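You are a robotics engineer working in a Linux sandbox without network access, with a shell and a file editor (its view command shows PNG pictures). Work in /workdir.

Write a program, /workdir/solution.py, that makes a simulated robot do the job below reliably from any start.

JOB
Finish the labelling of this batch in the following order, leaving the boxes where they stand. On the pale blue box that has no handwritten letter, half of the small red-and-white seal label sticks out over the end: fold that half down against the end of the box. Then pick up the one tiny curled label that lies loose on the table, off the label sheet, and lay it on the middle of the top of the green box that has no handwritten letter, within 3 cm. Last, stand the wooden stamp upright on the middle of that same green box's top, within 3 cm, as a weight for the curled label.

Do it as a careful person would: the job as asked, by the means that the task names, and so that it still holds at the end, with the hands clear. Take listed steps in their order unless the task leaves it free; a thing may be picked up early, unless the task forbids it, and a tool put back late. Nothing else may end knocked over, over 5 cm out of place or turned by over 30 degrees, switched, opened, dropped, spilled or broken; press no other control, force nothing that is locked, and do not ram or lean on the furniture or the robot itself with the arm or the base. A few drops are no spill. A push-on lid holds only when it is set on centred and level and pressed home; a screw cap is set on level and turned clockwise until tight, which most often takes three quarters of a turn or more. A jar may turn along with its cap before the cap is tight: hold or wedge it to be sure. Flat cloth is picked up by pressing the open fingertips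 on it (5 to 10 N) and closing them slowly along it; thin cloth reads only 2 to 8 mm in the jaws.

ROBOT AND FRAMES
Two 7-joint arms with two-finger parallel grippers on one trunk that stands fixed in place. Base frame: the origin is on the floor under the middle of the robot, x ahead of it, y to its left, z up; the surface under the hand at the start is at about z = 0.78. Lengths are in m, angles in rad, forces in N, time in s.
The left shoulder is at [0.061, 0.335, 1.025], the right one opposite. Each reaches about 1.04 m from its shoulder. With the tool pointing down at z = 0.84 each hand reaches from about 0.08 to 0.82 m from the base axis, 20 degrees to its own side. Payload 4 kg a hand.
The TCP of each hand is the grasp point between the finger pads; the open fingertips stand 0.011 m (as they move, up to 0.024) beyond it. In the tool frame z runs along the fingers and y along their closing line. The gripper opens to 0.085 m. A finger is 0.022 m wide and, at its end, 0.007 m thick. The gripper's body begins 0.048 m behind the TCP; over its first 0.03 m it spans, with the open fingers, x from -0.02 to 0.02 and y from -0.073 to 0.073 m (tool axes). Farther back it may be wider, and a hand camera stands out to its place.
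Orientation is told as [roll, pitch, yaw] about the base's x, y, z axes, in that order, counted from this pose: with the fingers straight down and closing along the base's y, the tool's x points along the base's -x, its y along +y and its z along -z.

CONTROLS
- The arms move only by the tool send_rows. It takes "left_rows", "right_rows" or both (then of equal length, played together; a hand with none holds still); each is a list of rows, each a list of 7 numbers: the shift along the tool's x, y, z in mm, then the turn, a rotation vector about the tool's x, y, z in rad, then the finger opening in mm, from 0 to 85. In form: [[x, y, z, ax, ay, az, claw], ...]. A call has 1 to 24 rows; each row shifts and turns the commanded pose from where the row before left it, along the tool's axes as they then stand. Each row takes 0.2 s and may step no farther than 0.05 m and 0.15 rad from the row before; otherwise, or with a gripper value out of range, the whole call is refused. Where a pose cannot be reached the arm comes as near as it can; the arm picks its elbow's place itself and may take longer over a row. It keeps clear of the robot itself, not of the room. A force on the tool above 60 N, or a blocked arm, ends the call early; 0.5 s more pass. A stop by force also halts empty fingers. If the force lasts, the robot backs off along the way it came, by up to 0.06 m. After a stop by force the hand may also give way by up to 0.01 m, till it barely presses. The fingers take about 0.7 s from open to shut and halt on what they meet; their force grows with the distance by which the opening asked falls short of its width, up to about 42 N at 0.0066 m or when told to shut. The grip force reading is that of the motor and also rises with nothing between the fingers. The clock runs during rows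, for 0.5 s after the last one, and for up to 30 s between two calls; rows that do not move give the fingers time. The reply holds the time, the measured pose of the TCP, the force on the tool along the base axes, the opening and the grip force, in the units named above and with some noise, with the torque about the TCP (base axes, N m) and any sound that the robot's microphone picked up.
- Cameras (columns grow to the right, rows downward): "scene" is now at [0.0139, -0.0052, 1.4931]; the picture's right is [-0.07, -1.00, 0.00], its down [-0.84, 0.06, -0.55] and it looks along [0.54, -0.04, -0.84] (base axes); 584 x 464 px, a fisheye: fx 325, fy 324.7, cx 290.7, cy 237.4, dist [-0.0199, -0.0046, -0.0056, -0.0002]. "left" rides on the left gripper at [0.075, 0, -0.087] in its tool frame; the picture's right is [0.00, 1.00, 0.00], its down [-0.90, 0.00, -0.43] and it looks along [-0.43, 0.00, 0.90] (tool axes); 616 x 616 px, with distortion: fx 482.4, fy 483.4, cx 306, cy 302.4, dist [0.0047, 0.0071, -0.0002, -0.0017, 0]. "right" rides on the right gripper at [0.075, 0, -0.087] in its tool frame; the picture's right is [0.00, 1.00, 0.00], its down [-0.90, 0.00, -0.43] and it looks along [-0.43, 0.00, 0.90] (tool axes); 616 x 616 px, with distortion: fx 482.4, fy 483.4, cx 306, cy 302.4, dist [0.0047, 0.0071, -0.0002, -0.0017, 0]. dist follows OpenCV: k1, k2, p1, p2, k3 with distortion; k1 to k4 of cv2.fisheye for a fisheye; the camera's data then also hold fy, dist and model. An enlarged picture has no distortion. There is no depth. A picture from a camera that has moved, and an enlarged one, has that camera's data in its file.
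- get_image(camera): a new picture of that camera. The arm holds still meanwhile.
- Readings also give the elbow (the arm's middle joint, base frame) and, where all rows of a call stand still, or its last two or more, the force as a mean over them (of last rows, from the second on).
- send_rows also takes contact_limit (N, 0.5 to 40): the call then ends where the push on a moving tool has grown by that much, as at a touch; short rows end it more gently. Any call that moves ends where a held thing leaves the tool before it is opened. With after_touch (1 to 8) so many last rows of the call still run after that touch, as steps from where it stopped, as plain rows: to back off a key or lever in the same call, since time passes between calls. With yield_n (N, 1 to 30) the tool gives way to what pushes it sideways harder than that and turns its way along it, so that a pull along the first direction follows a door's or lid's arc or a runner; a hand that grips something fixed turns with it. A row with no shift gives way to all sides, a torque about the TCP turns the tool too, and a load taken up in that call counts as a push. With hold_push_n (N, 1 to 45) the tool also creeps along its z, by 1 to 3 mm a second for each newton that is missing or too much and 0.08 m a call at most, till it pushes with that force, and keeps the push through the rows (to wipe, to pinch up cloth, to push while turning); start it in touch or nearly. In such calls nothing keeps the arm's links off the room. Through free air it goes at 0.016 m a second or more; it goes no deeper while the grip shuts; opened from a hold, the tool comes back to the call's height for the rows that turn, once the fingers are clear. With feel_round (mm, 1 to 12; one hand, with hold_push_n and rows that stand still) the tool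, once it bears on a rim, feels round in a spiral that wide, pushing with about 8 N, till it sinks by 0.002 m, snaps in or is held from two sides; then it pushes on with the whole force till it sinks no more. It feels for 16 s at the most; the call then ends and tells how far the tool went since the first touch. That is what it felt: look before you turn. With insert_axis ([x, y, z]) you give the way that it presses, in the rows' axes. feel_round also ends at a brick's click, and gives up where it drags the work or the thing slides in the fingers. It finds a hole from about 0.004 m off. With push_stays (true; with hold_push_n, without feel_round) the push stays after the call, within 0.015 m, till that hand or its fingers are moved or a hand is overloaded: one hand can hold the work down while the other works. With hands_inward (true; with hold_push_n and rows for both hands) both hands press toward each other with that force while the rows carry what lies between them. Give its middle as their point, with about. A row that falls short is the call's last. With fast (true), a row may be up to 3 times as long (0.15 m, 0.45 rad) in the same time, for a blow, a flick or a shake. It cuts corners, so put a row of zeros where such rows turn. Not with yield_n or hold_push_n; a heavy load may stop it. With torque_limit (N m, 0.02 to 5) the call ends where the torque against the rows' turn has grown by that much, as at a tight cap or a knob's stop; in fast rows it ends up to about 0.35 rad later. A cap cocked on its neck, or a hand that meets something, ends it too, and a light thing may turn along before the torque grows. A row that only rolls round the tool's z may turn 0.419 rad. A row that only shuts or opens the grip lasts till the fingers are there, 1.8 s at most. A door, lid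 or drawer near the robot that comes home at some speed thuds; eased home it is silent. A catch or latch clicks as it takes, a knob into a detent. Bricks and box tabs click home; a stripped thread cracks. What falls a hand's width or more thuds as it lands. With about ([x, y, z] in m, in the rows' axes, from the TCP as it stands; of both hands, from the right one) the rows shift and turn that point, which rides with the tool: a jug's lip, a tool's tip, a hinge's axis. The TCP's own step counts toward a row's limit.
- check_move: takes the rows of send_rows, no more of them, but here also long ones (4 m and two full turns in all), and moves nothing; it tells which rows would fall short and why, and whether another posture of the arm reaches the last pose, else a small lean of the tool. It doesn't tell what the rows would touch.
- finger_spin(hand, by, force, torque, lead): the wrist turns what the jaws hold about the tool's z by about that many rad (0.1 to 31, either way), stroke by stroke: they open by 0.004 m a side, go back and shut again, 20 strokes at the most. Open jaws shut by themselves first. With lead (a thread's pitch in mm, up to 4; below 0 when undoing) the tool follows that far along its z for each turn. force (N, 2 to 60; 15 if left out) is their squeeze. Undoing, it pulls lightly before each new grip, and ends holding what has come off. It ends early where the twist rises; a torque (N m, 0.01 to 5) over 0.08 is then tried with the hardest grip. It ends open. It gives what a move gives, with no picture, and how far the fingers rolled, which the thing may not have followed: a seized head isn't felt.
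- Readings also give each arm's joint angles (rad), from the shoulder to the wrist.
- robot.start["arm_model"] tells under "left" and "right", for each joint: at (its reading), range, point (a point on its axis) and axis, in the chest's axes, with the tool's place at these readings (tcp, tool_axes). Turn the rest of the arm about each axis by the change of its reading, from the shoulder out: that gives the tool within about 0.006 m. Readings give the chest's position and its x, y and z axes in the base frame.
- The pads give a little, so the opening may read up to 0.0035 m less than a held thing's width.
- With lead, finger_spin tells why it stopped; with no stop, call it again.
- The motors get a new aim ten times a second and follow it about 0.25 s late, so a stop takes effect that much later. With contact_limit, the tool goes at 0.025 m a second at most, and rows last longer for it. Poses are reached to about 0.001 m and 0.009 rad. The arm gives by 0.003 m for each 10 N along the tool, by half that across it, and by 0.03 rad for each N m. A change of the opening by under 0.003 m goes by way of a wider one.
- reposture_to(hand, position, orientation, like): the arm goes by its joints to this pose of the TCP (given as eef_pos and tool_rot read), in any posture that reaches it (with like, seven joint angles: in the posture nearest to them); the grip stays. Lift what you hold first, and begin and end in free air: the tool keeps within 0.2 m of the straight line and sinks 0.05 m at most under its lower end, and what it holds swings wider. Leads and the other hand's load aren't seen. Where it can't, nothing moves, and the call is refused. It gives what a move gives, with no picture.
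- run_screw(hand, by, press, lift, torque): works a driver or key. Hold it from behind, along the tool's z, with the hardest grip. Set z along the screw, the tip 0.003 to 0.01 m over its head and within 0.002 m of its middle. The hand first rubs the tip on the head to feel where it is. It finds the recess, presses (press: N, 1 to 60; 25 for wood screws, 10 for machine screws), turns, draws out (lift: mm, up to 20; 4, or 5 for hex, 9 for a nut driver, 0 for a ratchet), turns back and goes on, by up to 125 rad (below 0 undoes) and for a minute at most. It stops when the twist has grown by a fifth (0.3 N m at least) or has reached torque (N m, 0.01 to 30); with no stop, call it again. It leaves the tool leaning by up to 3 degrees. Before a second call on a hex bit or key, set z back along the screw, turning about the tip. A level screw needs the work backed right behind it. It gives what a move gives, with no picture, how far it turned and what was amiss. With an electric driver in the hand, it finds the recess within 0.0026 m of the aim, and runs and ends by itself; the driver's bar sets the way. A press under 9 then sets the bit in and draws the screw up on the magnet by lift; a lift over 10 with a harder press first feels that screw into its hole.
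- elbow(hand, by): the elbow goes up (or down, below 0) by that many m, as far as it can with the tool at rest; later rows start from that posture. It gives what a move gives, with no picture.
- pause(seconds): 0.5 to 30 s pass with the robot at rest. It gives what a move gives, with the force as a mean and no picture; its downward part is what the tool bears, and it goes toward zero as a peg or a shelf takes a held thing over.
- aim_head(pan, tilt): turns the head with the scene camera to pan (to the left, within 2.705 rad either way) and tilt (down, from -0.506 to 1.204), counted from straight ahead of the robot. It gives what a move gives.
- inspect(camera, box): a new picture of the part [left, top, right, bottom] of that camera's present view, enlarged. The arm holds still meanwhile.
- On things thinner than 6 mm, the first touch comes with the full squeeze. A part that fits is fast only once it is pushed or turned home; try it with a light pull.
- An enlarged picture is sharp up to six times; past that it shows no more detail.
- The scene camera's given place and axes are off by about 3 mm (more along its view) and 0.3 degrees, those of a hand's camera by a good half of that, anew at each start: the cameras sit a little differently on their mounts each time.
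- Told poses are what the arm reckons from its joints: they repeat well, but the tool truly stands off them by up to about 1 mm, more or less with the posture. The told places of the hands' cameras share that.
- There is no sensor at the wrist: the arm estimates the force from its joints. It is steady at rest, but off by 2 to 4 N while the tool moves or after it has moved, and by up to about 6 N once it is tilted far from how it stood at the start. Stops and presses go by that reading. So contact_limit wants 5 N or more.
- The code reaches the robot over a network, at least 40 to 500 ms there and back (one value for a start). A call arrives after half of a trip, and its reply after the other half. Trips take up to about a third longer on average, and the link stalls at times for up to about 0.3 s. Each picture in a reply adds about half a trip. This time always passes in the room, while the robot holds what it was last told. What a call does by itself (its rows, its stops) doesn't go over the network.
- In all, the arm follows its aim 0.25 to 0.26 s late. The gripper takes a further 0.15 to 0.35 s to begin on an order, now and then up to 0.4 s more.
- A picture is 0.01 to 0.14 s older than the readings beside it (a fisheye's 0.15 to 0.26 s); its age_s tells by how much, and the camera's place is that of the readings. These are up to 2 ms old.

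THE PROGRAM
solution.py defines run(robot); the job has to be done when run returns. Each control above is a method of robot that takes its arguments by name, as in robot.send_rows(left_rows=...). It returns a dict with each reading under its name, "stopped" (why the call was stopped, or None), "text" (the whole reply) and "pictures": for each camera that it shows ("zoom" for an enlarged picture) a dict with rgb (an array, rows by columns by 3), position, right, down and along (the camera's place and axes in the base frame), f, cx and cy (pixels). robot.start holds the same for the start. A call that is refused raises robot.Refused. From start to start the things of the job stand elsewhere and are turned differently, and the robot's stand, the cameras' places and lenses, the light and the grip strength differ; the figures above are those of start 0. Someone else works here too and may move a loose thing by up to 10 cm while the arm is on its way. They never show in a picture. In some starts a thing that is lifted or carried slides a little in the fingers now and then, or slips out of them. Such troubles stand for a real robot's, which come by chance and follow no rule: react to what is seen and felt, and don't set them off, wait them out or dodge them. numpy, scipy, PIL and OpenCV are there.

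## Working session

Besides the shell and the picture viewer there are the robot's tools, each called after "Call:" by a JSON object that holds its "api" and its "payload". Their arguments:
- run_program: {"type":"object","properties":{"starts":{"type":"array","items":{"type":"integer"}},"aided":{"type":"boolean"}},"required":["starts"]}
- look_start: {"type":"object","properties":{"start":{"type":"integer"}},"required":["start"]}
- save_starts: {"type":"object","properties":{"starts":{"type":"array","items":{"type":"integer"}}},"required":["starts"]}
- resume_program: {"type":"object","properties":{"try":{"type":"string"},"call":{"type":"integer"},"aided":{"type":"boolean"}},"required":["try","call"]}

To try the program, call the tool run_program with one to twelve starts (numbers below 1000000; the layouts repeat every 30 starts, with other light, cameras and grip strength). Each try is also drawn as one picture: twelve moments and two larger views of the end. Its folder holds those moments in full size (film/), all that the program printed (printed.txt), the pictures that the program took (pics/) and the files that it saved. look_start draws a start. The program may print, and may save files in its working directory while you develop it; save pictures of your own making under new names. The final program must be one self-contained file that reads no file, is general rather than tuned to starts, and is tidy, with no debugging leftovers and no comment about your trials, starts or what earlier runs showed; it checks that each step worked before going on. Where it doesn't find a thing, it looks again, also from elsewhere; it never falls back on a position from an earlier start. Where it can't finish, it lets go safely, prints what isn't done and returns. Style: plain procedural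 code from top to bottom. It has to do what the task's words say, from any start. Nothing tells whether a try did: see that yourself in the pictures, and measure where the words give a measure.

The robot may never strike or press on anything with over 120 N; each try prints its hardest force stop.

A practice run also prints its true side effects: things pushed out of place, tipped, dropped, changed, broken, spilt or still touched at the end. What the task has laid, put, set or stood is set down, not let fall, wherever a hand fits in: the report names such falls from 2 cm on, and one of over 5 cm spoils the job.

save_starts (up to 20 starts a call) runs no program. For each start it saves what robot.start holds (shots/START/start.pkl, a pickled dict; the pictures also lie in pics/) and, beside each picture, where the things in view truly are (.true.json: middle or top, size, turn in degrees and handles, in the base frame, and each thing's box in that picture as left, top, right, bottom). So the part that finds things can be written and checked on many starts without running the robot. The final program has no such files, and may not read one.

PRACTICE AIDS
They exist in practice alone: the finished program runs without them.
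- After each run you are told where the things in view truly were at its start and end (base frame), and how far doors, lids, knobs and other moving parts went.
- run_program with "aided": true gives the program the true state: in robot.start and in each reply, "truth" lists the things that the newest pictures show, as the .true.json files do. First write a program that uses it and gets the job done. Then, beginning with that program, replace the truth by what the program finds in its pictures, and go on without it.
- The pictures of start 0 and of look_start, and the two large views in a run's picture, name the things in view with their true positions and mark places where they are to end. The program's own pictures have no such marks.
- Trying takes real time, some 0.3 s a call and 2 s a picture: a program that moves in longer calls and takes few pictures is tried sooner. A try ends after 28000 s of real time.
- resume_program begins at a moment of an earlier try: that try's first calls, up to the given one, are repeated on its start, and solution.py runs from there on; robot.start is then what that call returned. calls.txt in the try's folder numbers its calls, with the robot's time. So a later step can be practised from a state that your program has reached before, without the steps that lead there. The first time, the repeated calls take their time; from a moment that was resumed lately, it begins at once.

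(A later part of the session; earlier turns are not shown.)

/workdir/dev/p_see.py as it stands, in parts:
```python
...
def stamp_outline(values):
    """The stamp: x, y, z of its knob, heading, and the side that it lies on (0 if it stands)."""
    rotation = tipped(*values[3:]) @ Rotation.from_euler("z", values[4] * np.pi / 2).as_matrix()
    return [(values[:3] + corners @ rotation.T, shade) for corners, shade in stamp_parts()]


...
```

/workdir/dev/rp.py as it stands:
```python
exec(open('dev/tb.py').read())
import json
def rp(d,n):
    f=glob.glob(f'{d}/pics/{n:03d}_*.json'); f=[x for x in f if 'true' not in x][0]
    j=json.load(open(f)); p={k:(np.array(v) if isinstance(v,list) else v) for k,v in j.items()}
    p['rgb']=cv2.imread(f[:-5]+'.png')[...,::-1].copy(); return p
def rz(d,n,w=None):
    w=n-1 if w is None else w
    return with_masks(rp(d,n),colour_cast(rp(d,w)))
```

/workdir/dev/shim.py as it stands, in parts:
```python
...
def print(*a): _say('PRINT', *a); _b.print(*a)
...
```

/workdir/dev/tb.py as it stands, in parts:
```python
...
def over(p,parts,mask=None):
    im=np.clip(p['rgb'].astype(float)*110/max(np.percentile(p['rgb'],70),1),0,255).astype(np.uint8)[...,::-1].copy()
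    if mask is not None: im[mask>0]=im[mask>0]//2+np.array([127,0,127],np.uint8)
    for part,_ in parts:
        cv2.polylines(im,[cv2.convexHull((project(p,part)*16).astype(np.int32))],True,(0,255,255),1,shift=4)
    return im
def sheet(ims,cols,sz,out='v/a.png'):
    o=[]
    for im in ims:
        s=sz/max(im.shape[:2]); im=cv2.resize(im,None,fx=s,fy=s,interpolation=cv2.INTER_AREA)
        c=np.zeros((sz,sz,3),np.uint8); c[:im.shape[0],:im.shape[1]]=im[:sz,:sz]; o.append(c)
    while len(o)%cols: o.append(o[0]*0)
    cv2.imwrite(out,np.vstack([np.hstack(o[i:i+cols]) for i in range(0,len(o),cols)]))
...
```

Call:
{"api": "run_program", "payload": {"starts": [5,0,7,13,2,3]}}

```text
start 5: the program ran to its end; ended at 164 s after 116 calls; force stops 0; side effects: stamp tipped; stamp was dropped, not set down; rubber stamp was let fall 7 cm into its place; picture: runs/031_start5/film.png
truly, at the start (base frame, m): seal end of the loosely sealed speaker box middle [0.807, -0.321, 0.907], turned to 22.0 degrees (shut 0.0, open 90.0); curled stray label middle [0.738, 0.078, 0.78], turned 115.0 degrees; face of the half-sealed charger box top [0.716, -0.02, 0.816], turned 2.0 degrees; rubber stamp middle [0.501, -0.324, 0.819], turned -90.0 degrees; half-sealed charger box middle [0.716, -0.02, 0.798], turned 2.0 degrees; curled stray label end middle [0.744, 0.081, 0.784], turned to -64.0 degrees (shut 0.0, open 90.0); flap of the half-sealed charger box middle [0.719, -0.094, 0.797], turned to 0.0 degrees (shut 0.0, open 70.0); seal label middle [0.721, -0.096, 0.785], turned 2.0 degrees; seal label middle [0.798, -0.108, 0.82], turned -83.0 degrees; flap of the sealed charger box marked c middle [0.802, -0.122, 0.832], turned to 0.0 degrees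 (shut 0.0, open 70.0); seal end of the sealed charger box marked b middle [0.801, -0.119, 0.816], turned to 90.3 degrees (shut 0.0, open 90.0); seal label middle [0.796, -0.119, 0.811], turned 97.0 degrees; label sheet middle [0.806, 0.125, 0.78], turned -83.0 degrees; flap of the sealed charger box marked b middle [0.798, -0.119, 0.799], turned to 0.0 degrees (shut 0.0, open 70.0); seal label middle [0.807, -0.232, 0.899], turned 94.0 degrees; seal end of the sealed speaker box marked f middle [0.811, -0.232, 0.903], turned to 90.0 degrees (shut 0.0, open 90.0)
truly, at the end (base frame, m): curled stray label middle [0.738, 0.078, 0.78], turned 115.0 degrees; face of the half-sealed charger box top [0.716, -0.02, 0.816], turned 2.0 degrees; rubber stamp middle [0.556, -0.26, 0.796], turned -35.0 degrees; flap of the loosely sealed speaker box middle [0.807, -0.322, 0.874], turned to -0.0 degrees (shut 0.0, open 70.0)
truly, parts that move: seal end of the loosely sealed speaker box turns from 0 (shut) to 90 (open) degrees: 22 at the start, 22 to 22 on the way, 22 at the end; curled stray label end turns from 0 (shut) to 90 (open) degrees: -64 at the start, -64 to -64 on the way, -64 at the end; flap of the half-sealed charger box turns from 0 (shut) to 70 (open) degrees: 0 at the start, 0 to 0 on the way, 0 at the end; flap of the sealed charger box marked c turns from 0 (shut) to 70 (open) degrees: 0 at the start, 0 to 0 on the way, 0 at the end; seal end of the sealed charger box marked b turns from 0 (shut) to 90 (open) degrees: 90.3 at the start, 90.3 to 90.3 on the way, 90.3 at the end; flap of the sealed charger box marked b turns from 0 (shut) to 70 (open) degrees: 0 at the start, 0 to 0 on the way, 0 at the end; seal end of the sealed speaker box marked f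 turns from 0 (shut) to 90 (open) degrees: 90 at the start, 90 to 90 on the way, 90 at the end; flap of the loosely sealed speaker box turns from 0 (shut) to 70 (open) degrees: -0 at the start, -0 to -0 on the way, -0 at the end
TIP 2.9627006343658895
Trouble in stand_stamp: the arm fell short of a pose.
Trouble in stand_stamp: the arm fell short of a pose.
Trouble in stand_stamp: the arm fell short of a pose.
Trouble in stand_stamp: the arm fell short of a pose.
Trouble in stand_stamp: the arm fell short of a pose.
Trouble in stand_stamp: the arm fell short of a pose.
Trouble in stand_stamp: the arm fell short of a pose.
Trouble in stand_stamp: the arm fell short of a pose.
RESULT False

start 0: the program ran to its end; ended at 101 s after 60 calls; force stops 0; side effects: none; picture: runs/031_start0/film.png
truly, at the start (base frame, m): curled stray label middle [0.738, 0.179, 0.78], turned 115.0 degrees; face of the half-sealed charger box top [0.716, 0.08, 0.816], turned 2.0 degrees; rubber stamp middle [0.428, -0.067, 0.819], turned -90.0 degrees; half-sealed charger box middle [0.716, 0.08, 0.798], turned 2.0 degrees; flap of the loosely sealed speaker box middle [0.807, -0.222, 0.874], turned to -0.0 degrees (shut 0.0, open 70.0); flap of the sealed speaker box marked f middle [0.808, -0.131, 0.874], turned to -0.0 degrees (shut 0.0, open 70.0); flap of the half-sealed charger box middle [0.719, 0.006, 0.797], turned to 0.0 degrees (shut 0.0, open 70.0)
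truly, at the end (base frame, m): curled stray label middle [0.738, 0.179, 0.78], turned 115.0 degrees; face of the half-sealed charger box top [0.716, 0.08, 0.816], turned 2.0 degrees; rubber stamp middle [0.718, 0.084, 0.855], turned -75.0 degrees
truly, parts that move: flap of the loosely sealed speaker box turns from 0 (shut) to 70 (open) degrees: -0 at the start, -0 to -0 on the way, -0 at the end; flap of the sealed speaker box marked f turns from 0 (shut) to 70 (open) degrees: -0 at the start, -0 to -0 on the way, -0 at the end; flap of the half-sealed charger box turns from 0 (shut) to 70 (open) degrees: 0 at the start, 0 to 0 on the way, 0 at the end; flap of the sealed charger box marked c turns from 0 (shut) to 70 (open) degrees: 0 at the start, 0 to 0 on the way, 0 at the end; curled stray label end turns from 0 (shut) to 90 (open) degrees: -64 at the start, -64 to -64 on the way, -64 at the end; seal end of the sealed charger box marked b turns from 0 (shut) to 90 (open) degrees: 90.3 at the start, 90.3 to 90.3 on the way, 90.3 at the end; flap of the sealed charger box marked b turns from 0 (shut) to 70 (open) degrees: 0 at the start, 0 to 0 on the way, 0 at the end; seal end of the sealed speaker box marked f turns from 0 (shut) to 90 (open) degrees: 90 at the start, 90 to 90 on the way, 90 at the end
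TIP -1.9366264324388287
RESULT True

start 7: the program ran to its end; ended at 184 s after 74 calls; force stops 0; side effects: none; picture: runs/031_start7/film.png
truly, at the start (base frame, m): seal end of the loosely sealed speaker box middle [0.657, -0.321, 0.907], turned to 22.0 degrees (shut 0.0, open 90.0); curled stray label middle [0.588, 0.079, 0.78], turned 115.0 degrees; face of the half-sealed charger box top [0.566, -0.02, 0.816], turned 2.0 degrees; rubber stamp middle [0.335, -0.109, 0.819], turned -90.0 degrees; seal label middle [0.655, -0.321, 0.899], turned 95.0 degrees; flap of the loosely sealed speaker box middle [0.657, -0.322, 0.874], turned to -0.0 degrees (shut 0.0, open 70.0); rear flap of the half-sealed charger box middle [0.563, 0.054, 0.796], turned to 0.0 degrees (shut 0.0, open 70.0); seal label middle [0.657, -0.318, 0.837], turned 96.0 degrees; half-sealed charger box middle [0.566, -0.02, 0.798], turned 2.0 degrees; flap of the sealed speaker box marked f middle [0.658, -0.231, 0.874], turned to -0.0 degrees (shut 0.0, open 70.0); curled stray label end middle [0.594, 0.081, 0.784], turned to -64.0 degrees (shut 0.0, open 90.0); flap of the sealed speaker box marked e middle [0.658, -0.316, 0.812], turned to 0.0 degrees (shut 0.0, open 70.0); loosely sealed speaker box middle [0.722, -0.316, 0.872], turned -85.0 degrees; pocket speaker middle [0.728, -0.316, 0.867], turned -85.0 degrees; label sheet middle [0.656, 0.125, 0.78], turned -83.0 degrees; flap of the sealed speaker box marked d middle [0.659, -0.23, 0.812], turned to 0.0 degrees (shut 0.0, open 70.0)
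truly, at the end (base frame, m): curled stray label middle [0.588, 0.079, 0.78], turned 115.0 degrees; face of the half-sealed charger box top [0.566, -0.02, 0.816], turned 2.0 degrees; rubber stamp middle [0.571, -0.018, 0.855], turned -58.0 degrees; flap of the loosely sealed speaker box middle [0.657, -0.322, 0.874], turned to -0.0 degrees (shut 0.0, open 70.0); flap of the sealed speaker box marked e middle [0.658, -0.316, 0.812], turned to 0.0 degrees (shut 0.0, open 70.0); loosely sealed speaker box middle [0.722, -0.316, 0.872], turned -85.0 degrees; seal label middle [0.657, -0.232, 0.899], turned 94.0 degrees; seal end of the sealed speaker box marked f middle [0.661, -0.232, 0.903], turned to 90.0 degrees (shut 0.0, open 90.0); flap of the sealed speaker box marked f middle [0.658, -0.231, 0.874], turned to -0.0 degrees (shut 0.0, open 70.0); sealed speaker box marked e middle [0.723, -0.31, 0.811], turned -84.0 degrees; pocket speaker middle [0.729, -0.309, 0.805], turned -84.0 degrees; seal label middle [0.657, -0.229, 0.837], turned 97.0 degrees; flap of the sealed speaker box marked d middle [0.659, -0.23, 0.812], turned to 0.0 degrees (shut 0.0, open 70.0)
truly, parts that move: seal end of the loosely sealed speaker box turns from 0 (shut) to 90 (open) degrees: 22 at the start, 22 to 22 on the way, 22 at the end; flap of the loosely sealed speaker box turns from 0 (shut) to 70 (open) degrees: -0 at the start, -0 to -0 on the way, -0 at the end; rear flap of the half-sealed charger box turns from 0 (shut) to 70 (open) degrees: 0 at the start, 0 to 0 on the way, 0 at the end; flap of the sealed speaker box marked f turns from 0 (shut) to 70 (open) degrees: -0 at the start, -0 to -0 on the way, -0 at the end; curled stray label end turns from 0 (shut) to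 90 (open) degrees: -64 at the start, -64 to -64 on the way, -64 at the end; flap of the sealed speaker box marked e turns from 0 (shut) to 70 (open) degrees: 0 at the start, 0 to 0 on the way, 0 at the end; flap of the sealed speaker box marked d turns from 0 (shut) to 70 (open) degrees: 0 at the start, 0 to 0 on the way, 0 at the end; flap of the sealed charger box marked c turns from 0 (shut) to 70 (open) degrees: 0 at the start, 0 to 0 on the way, 0 at the end
TIP 1.5573766880147115
Trouble while letting go: the arm could not rise.
Trouble in stand_stamp: the arm could not rise.
Trouble while letting go: the arm could not rise.
Trouble in stand_stamp: the arm could not rise.
Trouble while letting go: the arm could not rise.
Trouble in stand_stamp: the arm could not rise.
RESULT True

start 13: the program ran to its end; ended at 135 s after 65 calls; force stops 0; side effects: none; picture: runs/031_start13/film.png
truly, at the start (base frame, m): seal end of the loosely sealed speaker box middle [0.807, -0.221, 0.907], turned to 22.0 degrees (shut 0.0, open 90.0); curled stray label middle [0.738, 0.178, 0.78], turned 115.0 degrees; face of the half-sealed charger box top [0.716, 0.08, 0.816], turned 2.0 degrees; rubber stamp middle [0.478, -0.292, 0.819], turned -90.0 degrees; half-sealed charger box middle [0.716, 0.08, 0.798], turned 2.0 degrees; seal label middle [0.805, -0.221, 0.899], turned 95.0 degrees; flap of the half-sealed charger box middle [0.719, 0.006, 0.797], turned to 0.0 degrees (shut 0.0, open 70.0); flap of the loosely sealed speaker box middle [0.807, -0.222, 0.874], turned to -0.0 degrees (shut 0.0, open 70.0); seal label middle [0.721, 0.004, 0.785], turned 2.0 degrees; curled stray label end middle [0.744, 0.181, 0.784], turned to -64.0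 degrees (shut 0.0, open 90.0); seal label middle [0.807, -0.132, 0.899], turned 94.0 degrees; seal end of the sealed speaker box marked f middle [0.811, -0.132, 0.903], turned to 90.0 degrees (shut 0.0, open 90.0); seal label middle [0.807, -0.219, 0.837], turned 96.0 degrees; flap of the sealed speaker box marked f middle [0.808, -0.131, 0.874], turned to -0.0 degrees (shut 0.0, open 70.0); flap of the sealed speaker box marked e middle [0.808, -0.216, 0.812], turned to 0.0 degrees (shut 0.0, open 70.0); seal label middle [0.798, -0.008, 0.82], turned -83.0 degrees
truly, at the end (base frame, m): curled stray label middle [0.738, 0.178, 0.78], turned 115.0 degrees; face of the half-sealed charger box top [0.716, 0.08, 0.816], turned 2.0 degrees; rubber stamp middle [0.721, 0.083, 0.855], turned -58.0 degrees
truly, parts that move: seal end of the loosely sealed speaker box turns from 0 (shut) to 90 (open) degrees: 22 at the start, 22 to 22 on the way, 22 at the end; flap of the half-sealed charger box turns from 0 (shut) to 70 (open) degrees: 0 at the start, 0 to 0 on the way, 0 at the end; flap of the loosely sealed speaker box turns from 0 (shut) to 70 (open) degrees: -0 at the start, -0 to -0 on the way, -0 at the end; curled stray label end turns from 0 (shut) to 90 (open) degrees: -64 at the start, -64 to -64 on the way, -64 at the end; seal end of the sealed speaker box marked f turns from 0 (shut) to 90 (open) degrees: 90 at the start, 90 to 90 on the way, 90 at the end; flap of the sealed speaker box marked f turns from 0 (shut) to 70 (open) degrees: -0 at the start, -0 to -0 on the way, -0 at the end; flap of the sealed speaker box marked e turns from 0 (shut) to 70 (open) degrees: 0 at the start, 0 to 0 on the way, 0 at the end; flap of the sealed charger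 box marked c turns from 0 (shut) to 70 (open) degrees: 0 at the start, 0 to 0 on the way, 0 at the end
TIP -3.0190007557301004
RESULT True

start 2: the program crashed; ended at 38 s after 25 calls; force stops 0; side effects: none; picture: runs/031_start2/film.png
truly, at the start (base frame, m): seal end of the loosely sealed speaker box middle [0.807, -0.121, 0.907], turned to 22.0 degrees (shut 0.0, open 90.0); curled stray label middle [0.738, 0.279, 0.78], turned 115.0 degrees; face of the half-sealed charger box top [0.716, 0.18, 0.816], turned 2.0 degrees; rubber stamp middle [0.732, -0.07, 0.819], turned -90.0 degrees; seal label middle [0.805, -0.121, 0.899], turned 95.0 degrees; flap of the loosely sealed speaker box middle [0.807, -0.122, 0.874], turned to -0.0 degrees (shut 0.0, open 70.0)
truly, at the end (base frame, m): curled stray label middle [0.738, 0.279, 0.78], turned 115.0 degrees; face of the half-sealed charger box top [0.716, 0.18, 0.816], turned 2.0 degrees; rubber stamp middle [0.732, -0.07, 0.819], turned -90.0 degrees; seal label middle [0.807, -0.029, 0.837], turned 97.0 degrees; flap of the sealed speaker box marked f middle [0.808, -0.031, 0.874], turned to -0.0 degrees (shut 0.0, open 70.0); flap of the sealed speaker box marked d middle [0.809, -0.03, 0.812], turned to 0.0 degrees (shut 0.0, open 70.0); flap of the loosely sealed speaker box middle [0.807, -0.122, 0.874], turned to -0.0 degrees (shut 0.0, open 70.0); flap of the sealed speaker box marked e middle [0.808, -0.116, 0.812], turned to 0.0 degrees (shut 0.0, open 70.0); seal label middle [0.807, -0.032, 0.899], turned 94.0 degrees; seal end of the sealed speaker box marked f middle [0.811, -0.032, 0.903], turned to 90.0 degrees (shut 0.0, open 90.0); pocket speaker middle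 [0.878, -0.116, 0.867], turned -85.0 degrees; pocket speaker middle [0.879, -0.025, 0.867], turned -86.0 degrees; loosely sealed speaker box middle [0.872, -0.116, 0.872], turned -85.0 degrees; sealed speaker box marked e middle [0.873, -0.11, 0.811], turned -84.0 degrees; sealed speaker box marked f middle [0.873, -0.026, 0.872], turned -86.0 degrees; pocket speaker middle [0.879, -0.109, 0.805], turned -84.0 degrees
truly, parts that move: seal end of the loosely sealed speaker box turns from 0 (shut) to 90 (open) degrees: 22 at the start, 22 to 22 on the way, 22 at the end; flap of the loosely sealed speaker box turns from 0 (shut) to 70 (open) degrees: -0 at the start, -0 to -0 on the way, -0 at the end; flap of the half-sealed charger box turns from 0 (shut) to 70 (open) degrees: 0 at the start, 0 to 0 on the way, 0 at the end; flap of the sealed charger box marked c turns from 0 (shut) to 70 (open) degrees: 0 at the start, 0 to 0 on the way, 0 at the end; seal end of the sealed charger box marked b turns from 0 (shut) to 90 (open) degrees: 90.3 at the start, 90.3 to 90.3 on the way, 90.3 at the end; curled stray label end turns from 0 (shut) to 90 (open) degrees: -64 at the start, -64 to -64 on the way, -64 at the end; flap of the sealed charger box marked b turns from 0 (shut) to 70 (open) degrees: 0 at the start, 0 to 0 on the way, 0 at the end; seal end of the sealed speaker box marked f turns from 0 (shut) to 90 (open) degrees: 90 at the start, 90 to 90 on the way, 90 at the end
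TIP -1.3964330845132868
Traceback (most recent call last):
  File "solution.py", line 1080, in run
    def run(robot): _run(_Spy(robot))
                    ~~~~^^^^^^^^^^^^^
  File "solution.py", line 1107, in _run
    tip_over(robot, job, h, rng.uniform(0, 1.5))
    ~~~~~~~~^^^^^^^^^^^^^^^^^^^^^^^^^^^^^^^^^^^^
  File "solution.py", line 1086, in tip_over
    stamp = grip_stamp(robot, hand, stamp, at_stamp, job)
  File "solution.py", line 954, in grip_stamp
    raise Trouble("the stamp's knob is not between the fingers")
<run_path>.Trouble: the stamp's knob is not between the fingers

start 3: the program ran to its end; ended at 105 s after 63 calls; force stops 0; side effects: none; picture: runs/031_start3/film.png
truly, at the start (base frame, m): seal end of the loosely sealed speaker box middle [0.707, -0.221, 0.907], turned to 22.0 degrees (shut 0.0, open 90.0); curled stray label middle [0.638, 0.178, 0.78], turned 115.0 degrees; face of the half-sealed charger box top [0.616, 0.08, 0.816], turned 2.0 degrees; rubber stamp middle [0.502, 0.075, 0.819], turned -90.0 degrees; rear flap of the half-sealed charger box middle [0.613, 0.154, 0.796], turned to 0.0 degrees (shut 0.0, open 70.0); half-sealed charger box middle [0.616, 0.08, 0.798], turned 2.0 degrees; seal label middle [0.705, -0.221, 0.899], turned 95.0 degrees; curled stray label end middle [0.644, 0.181, 0.784], turned to -64.0 degrees (shut 0.0, open 90.0); flap of the half-sealed charger box middle [0.619, 0.006, 0.797], turned to 0.0 degrees (shut 0.0, open 70.0); seal label middle [0.707, -0.132, 0.899], turned 94.0 degrees; flap of the loosely sealed speaker box middle [0.707, -0.222, 0.874], turned to -0.0 degrees (shut 0.0, open 70.0); seal end of the sealed speaker box marked f middle [0.711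, -0.132, 0.903], turned to 90.0 degrees (shut 0.0, open 90.0); seal label middle [0.621, 0.004, 0.785], turned 2.0 degrees; flap of the sealed speaker box marked f middle [0.708, -0.131, 0.874], turned to -0.0 degrees (shut 0.0, open 70.0); seal label middle [0.707, -0.219, 0.837], turned 96.0 degrees; seal label middle [0.698, -0.008, 0.82], turned -83.0 degrees
truly, at the end (base frame, m): curled stray label middle [0.638, 0.178, 0.78], turned 115.0 degrees; face of the half-sealed charger box top [0.616, 0.08, 0.816], turned 2.0 degrees; rubber stamp middle [0.62, 0.08, 0.855], turned -35.0 degrees; flap of the loosely sealed speaker box middle [0.707, -0.222, 0.874], turned to -0.0 degrees (shut 0.0, open 70.0)
truly, parts that move: seal end of the loosely sealed speaker box turns from 0 (shut) to 90 (open) degrees: 22 at the start, 22 to 22 on the way, 22 at the end; rear flap of the half-sealed charger box turns from 0 (shut) to 70 (open) degrees: 0 at the start, 0 to 0 on the way, 0 at the end; curled stray label end turns from 0 (shut) to 90 (open) degrees: -64 at the start, -64 to -64 on the way, -64 at the end; flap of the half-sealed charger box turns from 0 (shut) to 70 (open) degrees: 0 at the start, 0 to 0 on the way, 0 at the end; flap of the loosely sealed speaker box turns from 0 (shut) to 70 (open) degrees: -0 at the start, -0 to -0 on the way, -0 at the end; seal end of the sealed speaker box marked f turns from 0 (shut) to 90 (open) degrees: 90 at the start, 90 to 90 on the way, 90 at the end; flap of the sealed speaker box marked f turns from 0 (shut) to 70 (open) degrees: -0 at the start, -0 to -0 on the way, -0 at the end; flap of the sealed speaker box marked e turns from 0 (shut) to 70 (open) degrees: 0 at the start, 0 to 0 on the way, 0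 at the end
TIP -0.46513360510912394
Trouble while letting go: the arm could not rise.
Trouble in stand_stamp: the arm could not rise.
RESULT True
```

```bash
cd /workdir && for s in 2; do echo == $s; grep -v "^ *$" runs/031_start$s/log.txt | tail -12 | cut -c1-200; done; for s in 5 7; do echo == $s;  grep " [lr] \[\|PRINT\|REFUSED\|plan_grip" runs/031_start$s/log.txt | sed -n 20,52p | sed 's/F \[[^]]*\]//' | cut -c1-230; done; ls runs/031_start2/pics | tail -4
```

```text
== 2
   = measure_stamp (array([ 0.7319, -0.0652,  0.7962,  3.2593,  4.    ]), np.float64(0.6954357546612672))
   = measure_stamp (array([ 0.6724, -0.0833,  0.877 ,  3.0833,  0.    ]), np.float64(0.6607153484496816))
   = measure_stamp (array([ 0.733 , -0.0699,  0.8317,  6.2892,  1.    ]), np.float64(0.8345276606199582))
22 34.4 move<grip_stamp<tip_over r [0.7132, -0.0781, 0.8806] [0.161, -0.487, 0.038] F [0.1, 1.4, 0.2] w 0.06 J [-0.0, 0.9, -0.8, 1.4, 1.0, 0.7, 2.1] 
23 None get_image picture<grip_stamp<tip_over {'camera': 'right'}
   = measure_stamp (array([ 0.7333, -0.0701,  0.8415,  4.7101,  0.    ]), np.float64(0.8236499264551377))
   = measure_stamp (array([ 0.7334, -0.0642,  0.7962,  3.2144,  4.    ]), np.float64(0.7129959308240081))
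   = measure_stamp (array([ 0.6543, -0.0819,  0.877 ,  3.6851,  0.    ]), np.float64(0.5908662990643432))
   = measure_stamp (array([ 0.7301, -0.0695,  0.8317, -0.0346,  1.    ]), np.float64(0.8290951752456371))
24 37.8 move<grip_stamp<tip_over r [0.7314, -0.0712, 0.846] [0.161, -0.487, 0.038] F [-1.7, 1.0, -0.2] w 0.06 J [-0.0, 1.0, -0.8, 1.3, 1.1, 0.7, 2.1] 
25 None get_image picture<grip_stamp<tip_over {'camera': 'right'}
   = cover 0.6888937472671622
== 5
28 43.3 move<tip_over<_run r [0.5017, -0.3227, 0.8962] [0.06, -0.171, 0.705]  w 0.0308 J [-0.9, 0.9, -1.4, 1.8, 0.9, 1.1, 3.1] 
29 45.9 move<tip_over<_run r [0.5021, -0.3222, 0.8966] [-0.6, -0.572, 0.961]  w 0.0308 J [-0.9, 1.0, -1.5, 2.5, 2.2, 1.2, 2.0]  right hand out of reach, approached as far as the arm can: row 7 (row 7: joint 4 at its end (1 is at t
30 47.2 move<shift<tip_over r [0.5036, -0.3221, 0.8845] [-0.6, -0.572, 0.961]  w 0.0308 J [-0.9, 1.1, -1.5, 2.5, 2.2, 1.3, 2.0]  right hand out of reach, approached as far as the arm can: row 4 (row 4: joint 4 at its end (1 is at 
31 48.0 move<shift<tip_over r [0.5039, -0.3227, 0.8868] [-0.602, -0.573, 0.962]  w 0.0308 J [-0.9, 1.1, -1.5, 2.5, 2.2, 1.2, 2.0] 
32 50.2 move<shift<tip_over r [0.5039, -0.3226, 0.8867] [-0.602, -0.573, 0.962]  w 0.0851 J [-0.9, 1.1, -1.5, 2.5, 2.2, 1.2, 2.0] 
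33 50.9 move<shift<let_go r [0.5006, -0.3222, 0.8926] [-0.595, -0.567, 0.956]  w 0.0851 J [-0.9, 1.0, -1.5, 2.5, 2.2, 1.2, 2.0]  right hand out of reach, approached as far as the arm can: row 1 (row 1: joint 4 at its end (1 is at 
34 52.5 move<travel<park r [0.5005, -0.3218, 1.0303] [-0.595, -0.566, 0.955]  w 0.0851 J [-1.2, 0.8, -1.9, 2.3, 1.6, 1.0, 2.5] 
35 57.2 swing<travel<park r [0.4798, -0.56, 1.0497] [-0.005, -0.002, -0.887]  w 0.0851 J [-0.9, 0.5, -0.6, 1.3, 0.3, 1.4, 2.5] 
36 58.2 move<travel<park r [0.4799, -0.5601, 1.0499] [-0.002, 0.001, -0.894]  w 0.0851 J [-0.9, 0.5, -0.6, 1.3, 0.3, 1.4, 2.5] 
38 60.7 swing<travel<look_at r [0.483, -0.2318, 1.0299] [0.002, 0.0, -0.155]  w 0.0851 J [-0.3, 0.4, -0.7, 1.5, 0.3, 1.3, 2.5] 
39 61.6 move<travel<look_at r [0.483, -0.2324, 1.0038] [0.0, 0.0, -0.155]  w 0.0851 J [-0.2, 0.4, -0.7, 1.6, 0.3, 1.3, 2.5] 
   = plan_grip ('right', array([-0.    ,  0.85  ,  0.9561]))
41 63.4 move<travel<grip_stamp r [0.483, -0.2331, 1.0307] [0.002, -0.002, -0.155]  w 0.0851 J [-0.3, 0.4, -0.7, 1.5, 0.3, 1.3, 2.5] 
42 reposture_to REFUSED it found no way there; nothing moved
43 66.0 move<travel<grip_stamp r [0.5305, -0.2196, 0.9681] [-0.132, 0.576, 0.529]  w 0.0605 J [0.1, 1.0, -0.8, 0.9, 0.7, 2.1, 3.1]  right hand out of reach, approached as far as the arm can: row 9 (row 9: joint 6, 7 at its end (1 
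PRINT Trouble in stand_stamp: the arm fell short of a pose.
44 66.7 move<travel<park r [0.5291, -0.2199, 0.9727] [-0.135, 0.576, 0.527]  w 0.0605 J [0.1, 1.0, -0.8, 0.9, 0.7, 2.1, 3.1]  right hand out of reach, approached as far as the arm can: row 1 (row 1: joint 6, 7 at its end (1 is at 
45 69.9 swing<travel<park r [0.4801, -0.5602, 1.0498] [0.002, 0.002, -0.895]  w 0.0605 J [-0.8, 0.5, -0.6, 1.3, 0.2, 1.4, 2.5] 
46 71.3 move<travel<park r [0.48, -0.5603, 1.0496] [0.002, 0.003, -0.895]  w 0.0851 J [-0.8, 0.5, -0.6, 1.3, 0.2, 1.4, 2.5] 
48 73.9 swing<travel<look_at r [0.4829, -0.2318, 1.0298] [0.002, 0.003, -0.157]  w 0.0851 J [-0.2, 0.4, -0.7, 1.5, 0.3, 1.3, 2.5] 
49 74.8 move<travel<look_at r [0.4827, -0.2323, 1.0036] [0.002, 0.005, -0.157]  w 0.0851 J [-0.2, 0.4, -0.7, 1.6, 0.3, 1.3, 2.5] 
   = plan_grip ('right', array([-0.    ,  0.85  ,  0.9618]))
51 76.6 move<travel<grip_stamp r [0.4825, -0.2327, 1.0299] [0.003, 0.003, -0.157]  w 0.0851 J [-0.3, 0.4, -0.7, 1.5, 0.3, 1.3, 2.5] 
52 reposture_to REFUSED it found no way there; nothing moved
53 79.0 move<travel<grip_stamp r [0.5301, -0.2198, 0.9679] [-0.124, 0.578, 0.543]  w 0.0605 J [0.1, 1.0, -0.8, 0.9, 0.7, 2.1, 3.1]  right hand out of reach, approached as far as the arm can: row 9 (row 9: joint 6, 7 at its end (1 
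PRINT Trouble in stand_stamp: the arm fell short of a pose.
54 79.8 move<travel<park r [0.5293, -0.22, 0.9723] [-0.129, 0.569, 0.537]  w 0.0605 J [0.1, 1.0, -0.8, 0.9, 0.7, 2.0, 3.1]  right hand out of reach, approached as far as the arm can: row 1 (row 1: joint 6, 7 at its end (1 is at th
55 83.0 swing<travel<park r [0.4799, -0.5602, 1.0503] [-0.002, 0.002, -0.894]  w 0.0605 J [-0.9, 0.5, -0.6, 1.3, 0.3, 1.4, 2.5] 
56 84.5 move<travel<park r [0.4802, -0.56, 1.0493] [-0.002, 0.002, -0.894]  w 0.0851 J [-0.9, 0.5, -0.6, 1.3, 0.3, 1.4, 2.5] 
58 87.0 swing<travel<look_at r [0.4829, -0.2316, 1.0299] [0.002, 0.0, -0.155]  w 0.0851 J [-0.2, 0.4, -0.7, 1.5, 0.3, 1.3, 2.5] 
59 88.0 move<travel<look_at r [0.483, -0.2322, 1.0037] [0.0, 0.0, -0.155]  w 0.0851 J [-0.2, 0.4, -0.7, 1.6, 0.3, 1.3, 2.5] 
   = plan_grip ('right', array([-0.    ,  0.85  ,  0.9676]))
61 89.8 move<travel<grip_stamp r [0.4829, -0.2328, 1.0298] [0.002, 0.0, -0.155]  w 0.0851 J [-0.3, 0.4, -0.7, 1.5, 0.3, 1.3, 2.5] 
== 7
28 68.8 move<tip_over<_run r [0.3337, -0.1103, 0.8971] [0.002, -0.004, 1.743]  w 0.0313 J [-0.2, 1.1, -1.7, 2.0, 1.1, 1.5, 3.1] 
29 71.4 move<tip_over<_run r [0.3323, -0.1109, 0.8961] [0.194, 0.81, 1.833]  w 0.0313 J [0.4, 1.2, -1.2, 1.5, 0.9, 2.0, 3.1]  right hand out of reach, approached as far as the arm can: row 8 (row 8: joint 6, 7 at its end (1 is at 
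30 75.7 move<shift<tip_over r [0.3325, -0.1113, 0.8406] [0.194, 0.808, 1.831]  w 0.0313 J [0.5, 1.2, -1.1, 1.6, 1.0, 2.0, 3.0] stopped in row 16 (right hand): the force on the tool changed by as much as was asked; the commanded po
31 76.8 move<shift<tip_over r [0.3324, -0.111, 0.8426] [0.194, 0.808, 1.831]  w 0.0313 J [0.5, 1.2, -1.1, 1.5, 1.0, 2.0, 3.0] 
32 79.4 move<shift<tip_over r [0.3324, -0.1108, 0.8436] [0.194, 0.808, 1.831]  w 0.0851 J [0.5, 1.2, -1.1, 1.6, 1.0, 2.0, 3.0] 
33 80.9 move<shift<let_go r [0.3311, -0.0808, 0.8705] [0.194, 0.808, 1.831]  w 0.0851 J [0.5, 1.2, -1.2, 1.4, 0.9, 2.0, 3.1]  right hand out of reach, approached as far as the arm can: row 3 (row 3: joint 6, 7 at its end (1 is at 
34 82.0 move<travel<park r [0.3302, -0.0814, 0.8795] [0.188, 0.806, 1.82]  w 0.0851 J [0.5, 1.2, -1.2, 1.4, 0.9, 2.1, 3.1]  right hand out of reach, approached as far as the arm can: row 1 (row 1: joint 6, 7 at its end (1 is at th
PRINT Trouble while letting go: the arm could not rise.
35 83.2 move<travel<park r [0.3286, -0.0825, 0.8885] [0.176, 0.808, 1.812]  w 0.0851 J [0.5, 1.2, -1.2, 1.4, 0.9, 2.1, 3.1]  right hand out of reach, approached as far as the arm can: row 1 (row 1: joint 6, 7 at its end (1 is at t
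PRINT Trouble in stand_stamp: the arm could not rise.
36 84.3 move<shift<let_go r [0.3276, -0.0805, 0.8904] [0.173, 0.8, 1.808]  w 0.0851 J [0.5, 1.2, -1.2, 1.4, 0.9, 2.0, 3.1]  right hand out of reach, approached as far as the arm can: row 1 (row 1: joint 6, 7 at its end (1 is at th
37 85.4 move<travel<park r [0.3269, -0.0806, 0.8955] [0.173, 0.8, 1.808]  w 0.0851 J [0.5, 1.2, -1.2, 1.4, 0.9, 2.1, 3.1]  right hand out of reach, approached as far as the arm can: row 1 (row 1: joint 6, 7 at its end (1 is at the
PRINT Trouble while letting go: the arm could not rise.
38 86.6 move<travel<park r [0.3257, -0.0815, 0.9002] [0.162, 0.801, 1.796]  w 0.0851 J [0.5, 1.2, -1.2, 1.4, 0.9, 2.1, 3.1]  right hand out of reach, approached as far as the arm can: row 1 (row 1: joint 6, 7 at its end (1 is at t
PRINT Trouble in stand_stamp: the arm could not rise.
39 87.8 move<shift<let_go r [0.3246, -0.0794, 0.9021] [0.164, 0.801, 1.796]  w 0.0851 J [0.5, 1.1, -1.2, 1.4, 0.9, 2.1, 3.1]  right hand out of reach, approached as far as the arm can: row 1 (row 1: joint 6, 7 at its end (1 is at 
40 88.9 move<travel<park r [0.3232, -0.0797, 0.9072] [0.148, 0.794, 1.785]  w 0.0851 J [0.5, 1.1, -1.2, 1.4, 0.9, 2.1, 3.1]  right hand out of reach, approached as far as the arm can: row 1 (row 1: joint 6, 7 at its end (1 is at t
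PRINT Trouble while letting go: the arm could not rise.
41 90.0 move<travel<park r [0.3224, -0.0804, 0.9122] [0.148, 0.794, 1.785]  w 0.0851 J [0.5, 1.1, -1.2, 1.4, 0.9, 2.1, 3.1]  right hand out of reach, approached as far as the arm can: row 1 (row 1: joint 6, 7 at its end (1 is at t
PRINT Trouble in stand_stamp: the arm could not rise.
42 91.2 move<shift<let_go r [0.3211, -0.0784, 0.914] [0.148, 0.794, 1.785]  w 0.0851 J [0.5, 1.1, -1.2, 1.4, 0.9, 2.1, 3.1]  right hand out of reach, approached as far as the arm can: row 1 (row 1: joint 6, 7 at its end (1 is at t
43 92.3 move<travel<park r [0.3191, -0.0796, 0.9225] [0.133, 0.787, 1.766]  w 0.0851 J [0.5, 1.1, -1.2, 1.4, 0.8, 2.0, 3.1]  right hand out of reach, approached as far as the arm can: row 1 (row 1: joint 6, 7 at its end (1 is at t
44 96.9 swing<travel<park r [0.4802, -0.5606, 1.05] [-0.002, -0.003, -0.893]  w 0.0851 J [-0.9, 0.5, -0.6, 1.3, 0.3, 1.4, 2.5] 
45 98.2 move<travel<park r [0.4804, -0.5602, 1.0496] [-0.002, -0.003, -0.893]  w 0.0851 J [-0.9, 0.5, -0.6, 1.3, 0.3, 1.4, 2.5] 
47 103.1 swing<travel<look_at r [0.2692, -0.1294, 1.0301] [-0.004, 0.0, 0.361]  w 0.0851 J [0.2, -0.0, -0.5, 1.9, 0.0, 1.2, 2.7] 
48 104.4 move<travel<look_at r [0.2689, -0.1298, 1.0036] [-0.004, 0.0, 0.361]  w 0.0851 J [0.3, 0.0, -0.5, 2.0, 0.0, 1.1, 2.7] 
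   = plan_grip ('right', array([0.    , 0.85  , 1.5999]))
50 107.1 move<travel<grip_stamp r [0.2692, -0.1299, 1.0299] [-0.002, -0.002, 0.36]  w 0.0851 J [0.2, -0.0, -0.5, 1.9, 0.0, 1.2, 2.7] 
51 123.5 swing<travel<grip_stamp r [0.3227, -0.0287, 1.0301] [0.0, 0.845, 1.601]  w 0.0851 J [1.2, 0.8, 0.2, 1.1, 0.3, 2.0, -2.5] 
52 125.0 move<travel<grip_stamp r [0.3226, -0.0295, 0.9401] [0.002, 0.853, 1.6]  w 0.0605 J [1.2, 0.9, 0.2, 1.2, 0.3, 1.8, -2.6] 
53 126.8 move<travel<grip_stamp r [0.3231, -0.0295, 0.8533] [0.0, 0.85, 1.6]  w 0.0605 J [1.2, 1.0, 0.2, 1.3, 0.3, 1.6, -2.7] 
55 130.8 move<grip_stamp<stand_stamp r [0.3258, -0.0543, 0.8307] [0.0, 0.85, 1.6]  w 0.0605 J [1.2, 1.0, 0.2, 1.4, 0.3, 1.5, -2.7] 
57 135.1 move<grip_stamp<stand_stamp r [0.3271, -0.0845, 0.8038] [0.002, 0.85, 1.6]  w 0.0605 J [1.2, 1.0, 0.2, 1.5, 0.3, 1.4, -2.7] 
027_right.json
027_right.png
030_right.json
030_right.png
```

View /workdir/runs/031_start13/film.png

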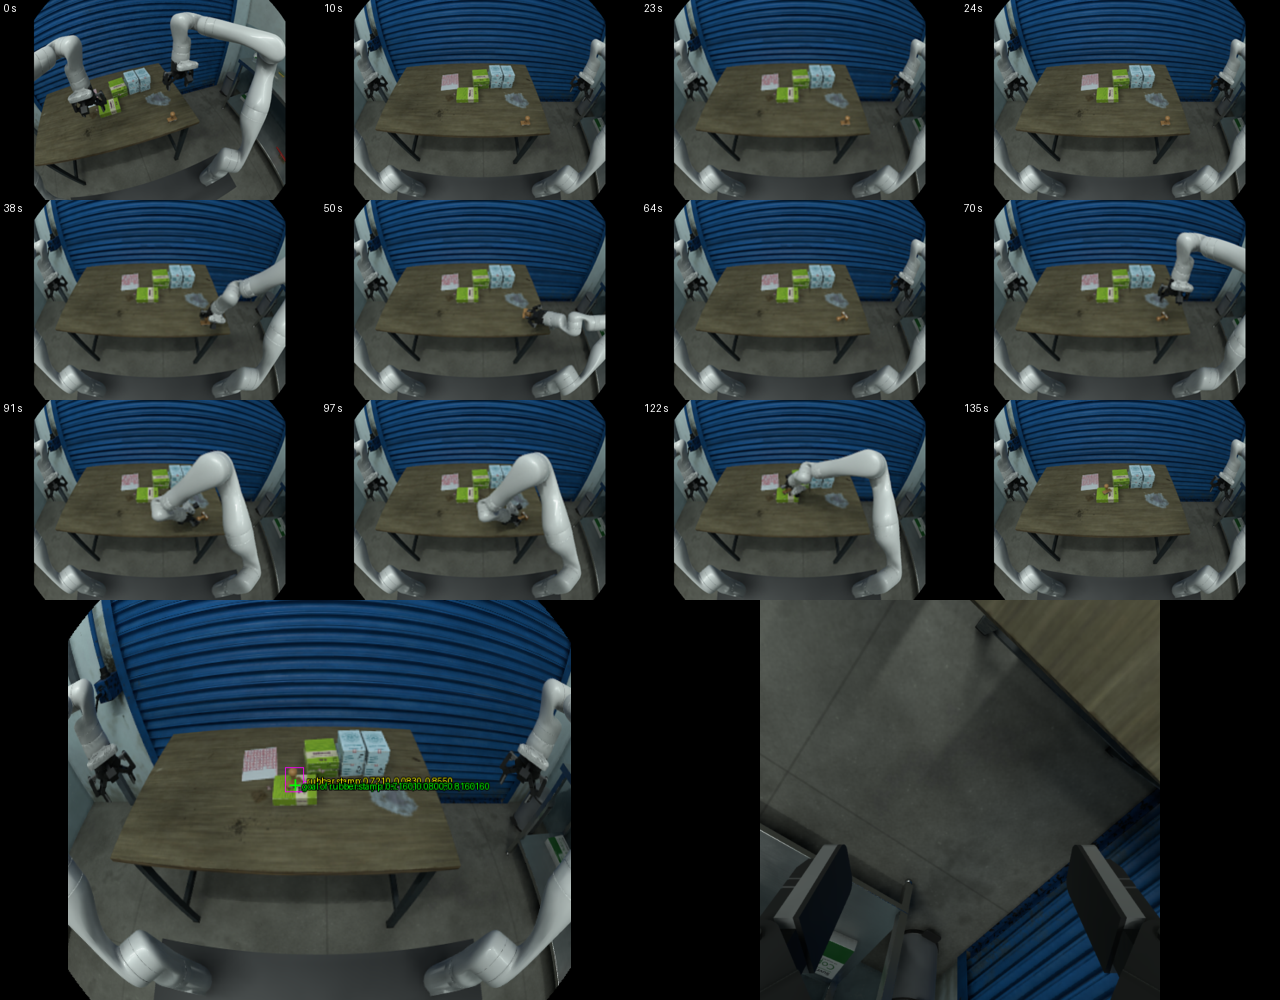

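```bash
cd /workdir && cat > /tmp/a.py <<'E'
exec(open('dev/rp.py').read())
ims=[]
for n in (25,27,30):
    try: p=rz('runs/031_start2',n,n)
    except Exception as e: print(n,e); continue
    v=np.array([ 0.7333, -0.0701,  0.8415,  4.7101,  0.    ])
    ims+=[over(p,stamp_outline(v),p['masks']['wood']),over(p,[])]
sheet(ims,2,500)
E
python3 /tmp/a.py; grep -h "= cover" runs/031_start*/log.txt | tr '\n' ' '; grep -h "= cover" runs/022_start*/log.txt | awk '{printf "%.2f ",$3}'
```

```text
   = cover 0.9560388304229951    = cover 0.9721128902406297    = cover 0.7757230095633137    = cover 0.7786591456607321    = cover 0.9489293981481481    = cover 0.9472643375082399    = cover 0.7834582132564841    = cover 0.8769047619047619    = cover 0.9507572294847183    = cover 0.9665496088193457    = cover 0.6888937472671622    = cover 0.9322831970097814    = cover 0.9520544845687392    = cover 0.820684763685602    = cover 0.8387013322985384    = cover 0.944519118025567    = cover 0.9589245031917534    = cover 0.7870898716119828    = cover 0.9690052912395669    = cover 0.9515240227311865    = cover 0.7710697437205151    = cover 0.8546367395156527 0.94 0.97 0.96 0.87 0.95 0.97 0.97 0.96 0.91 0.92 0.94 0.97 0.96 0.81 0.95 0.95 0.94 0.77 0.95 0.96 0.95 0.75 0.94 0.95 0.94 0.82 0.96 0.95 0.94 0.77 0.95 0.97 0.96 0.82 0.95 0.96 0.95 0.87 0.95 0.96 0.96 0.95 0.85 0.94 0.98 0.97 0.91 0.95 0.96 0.94 0.83 
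```

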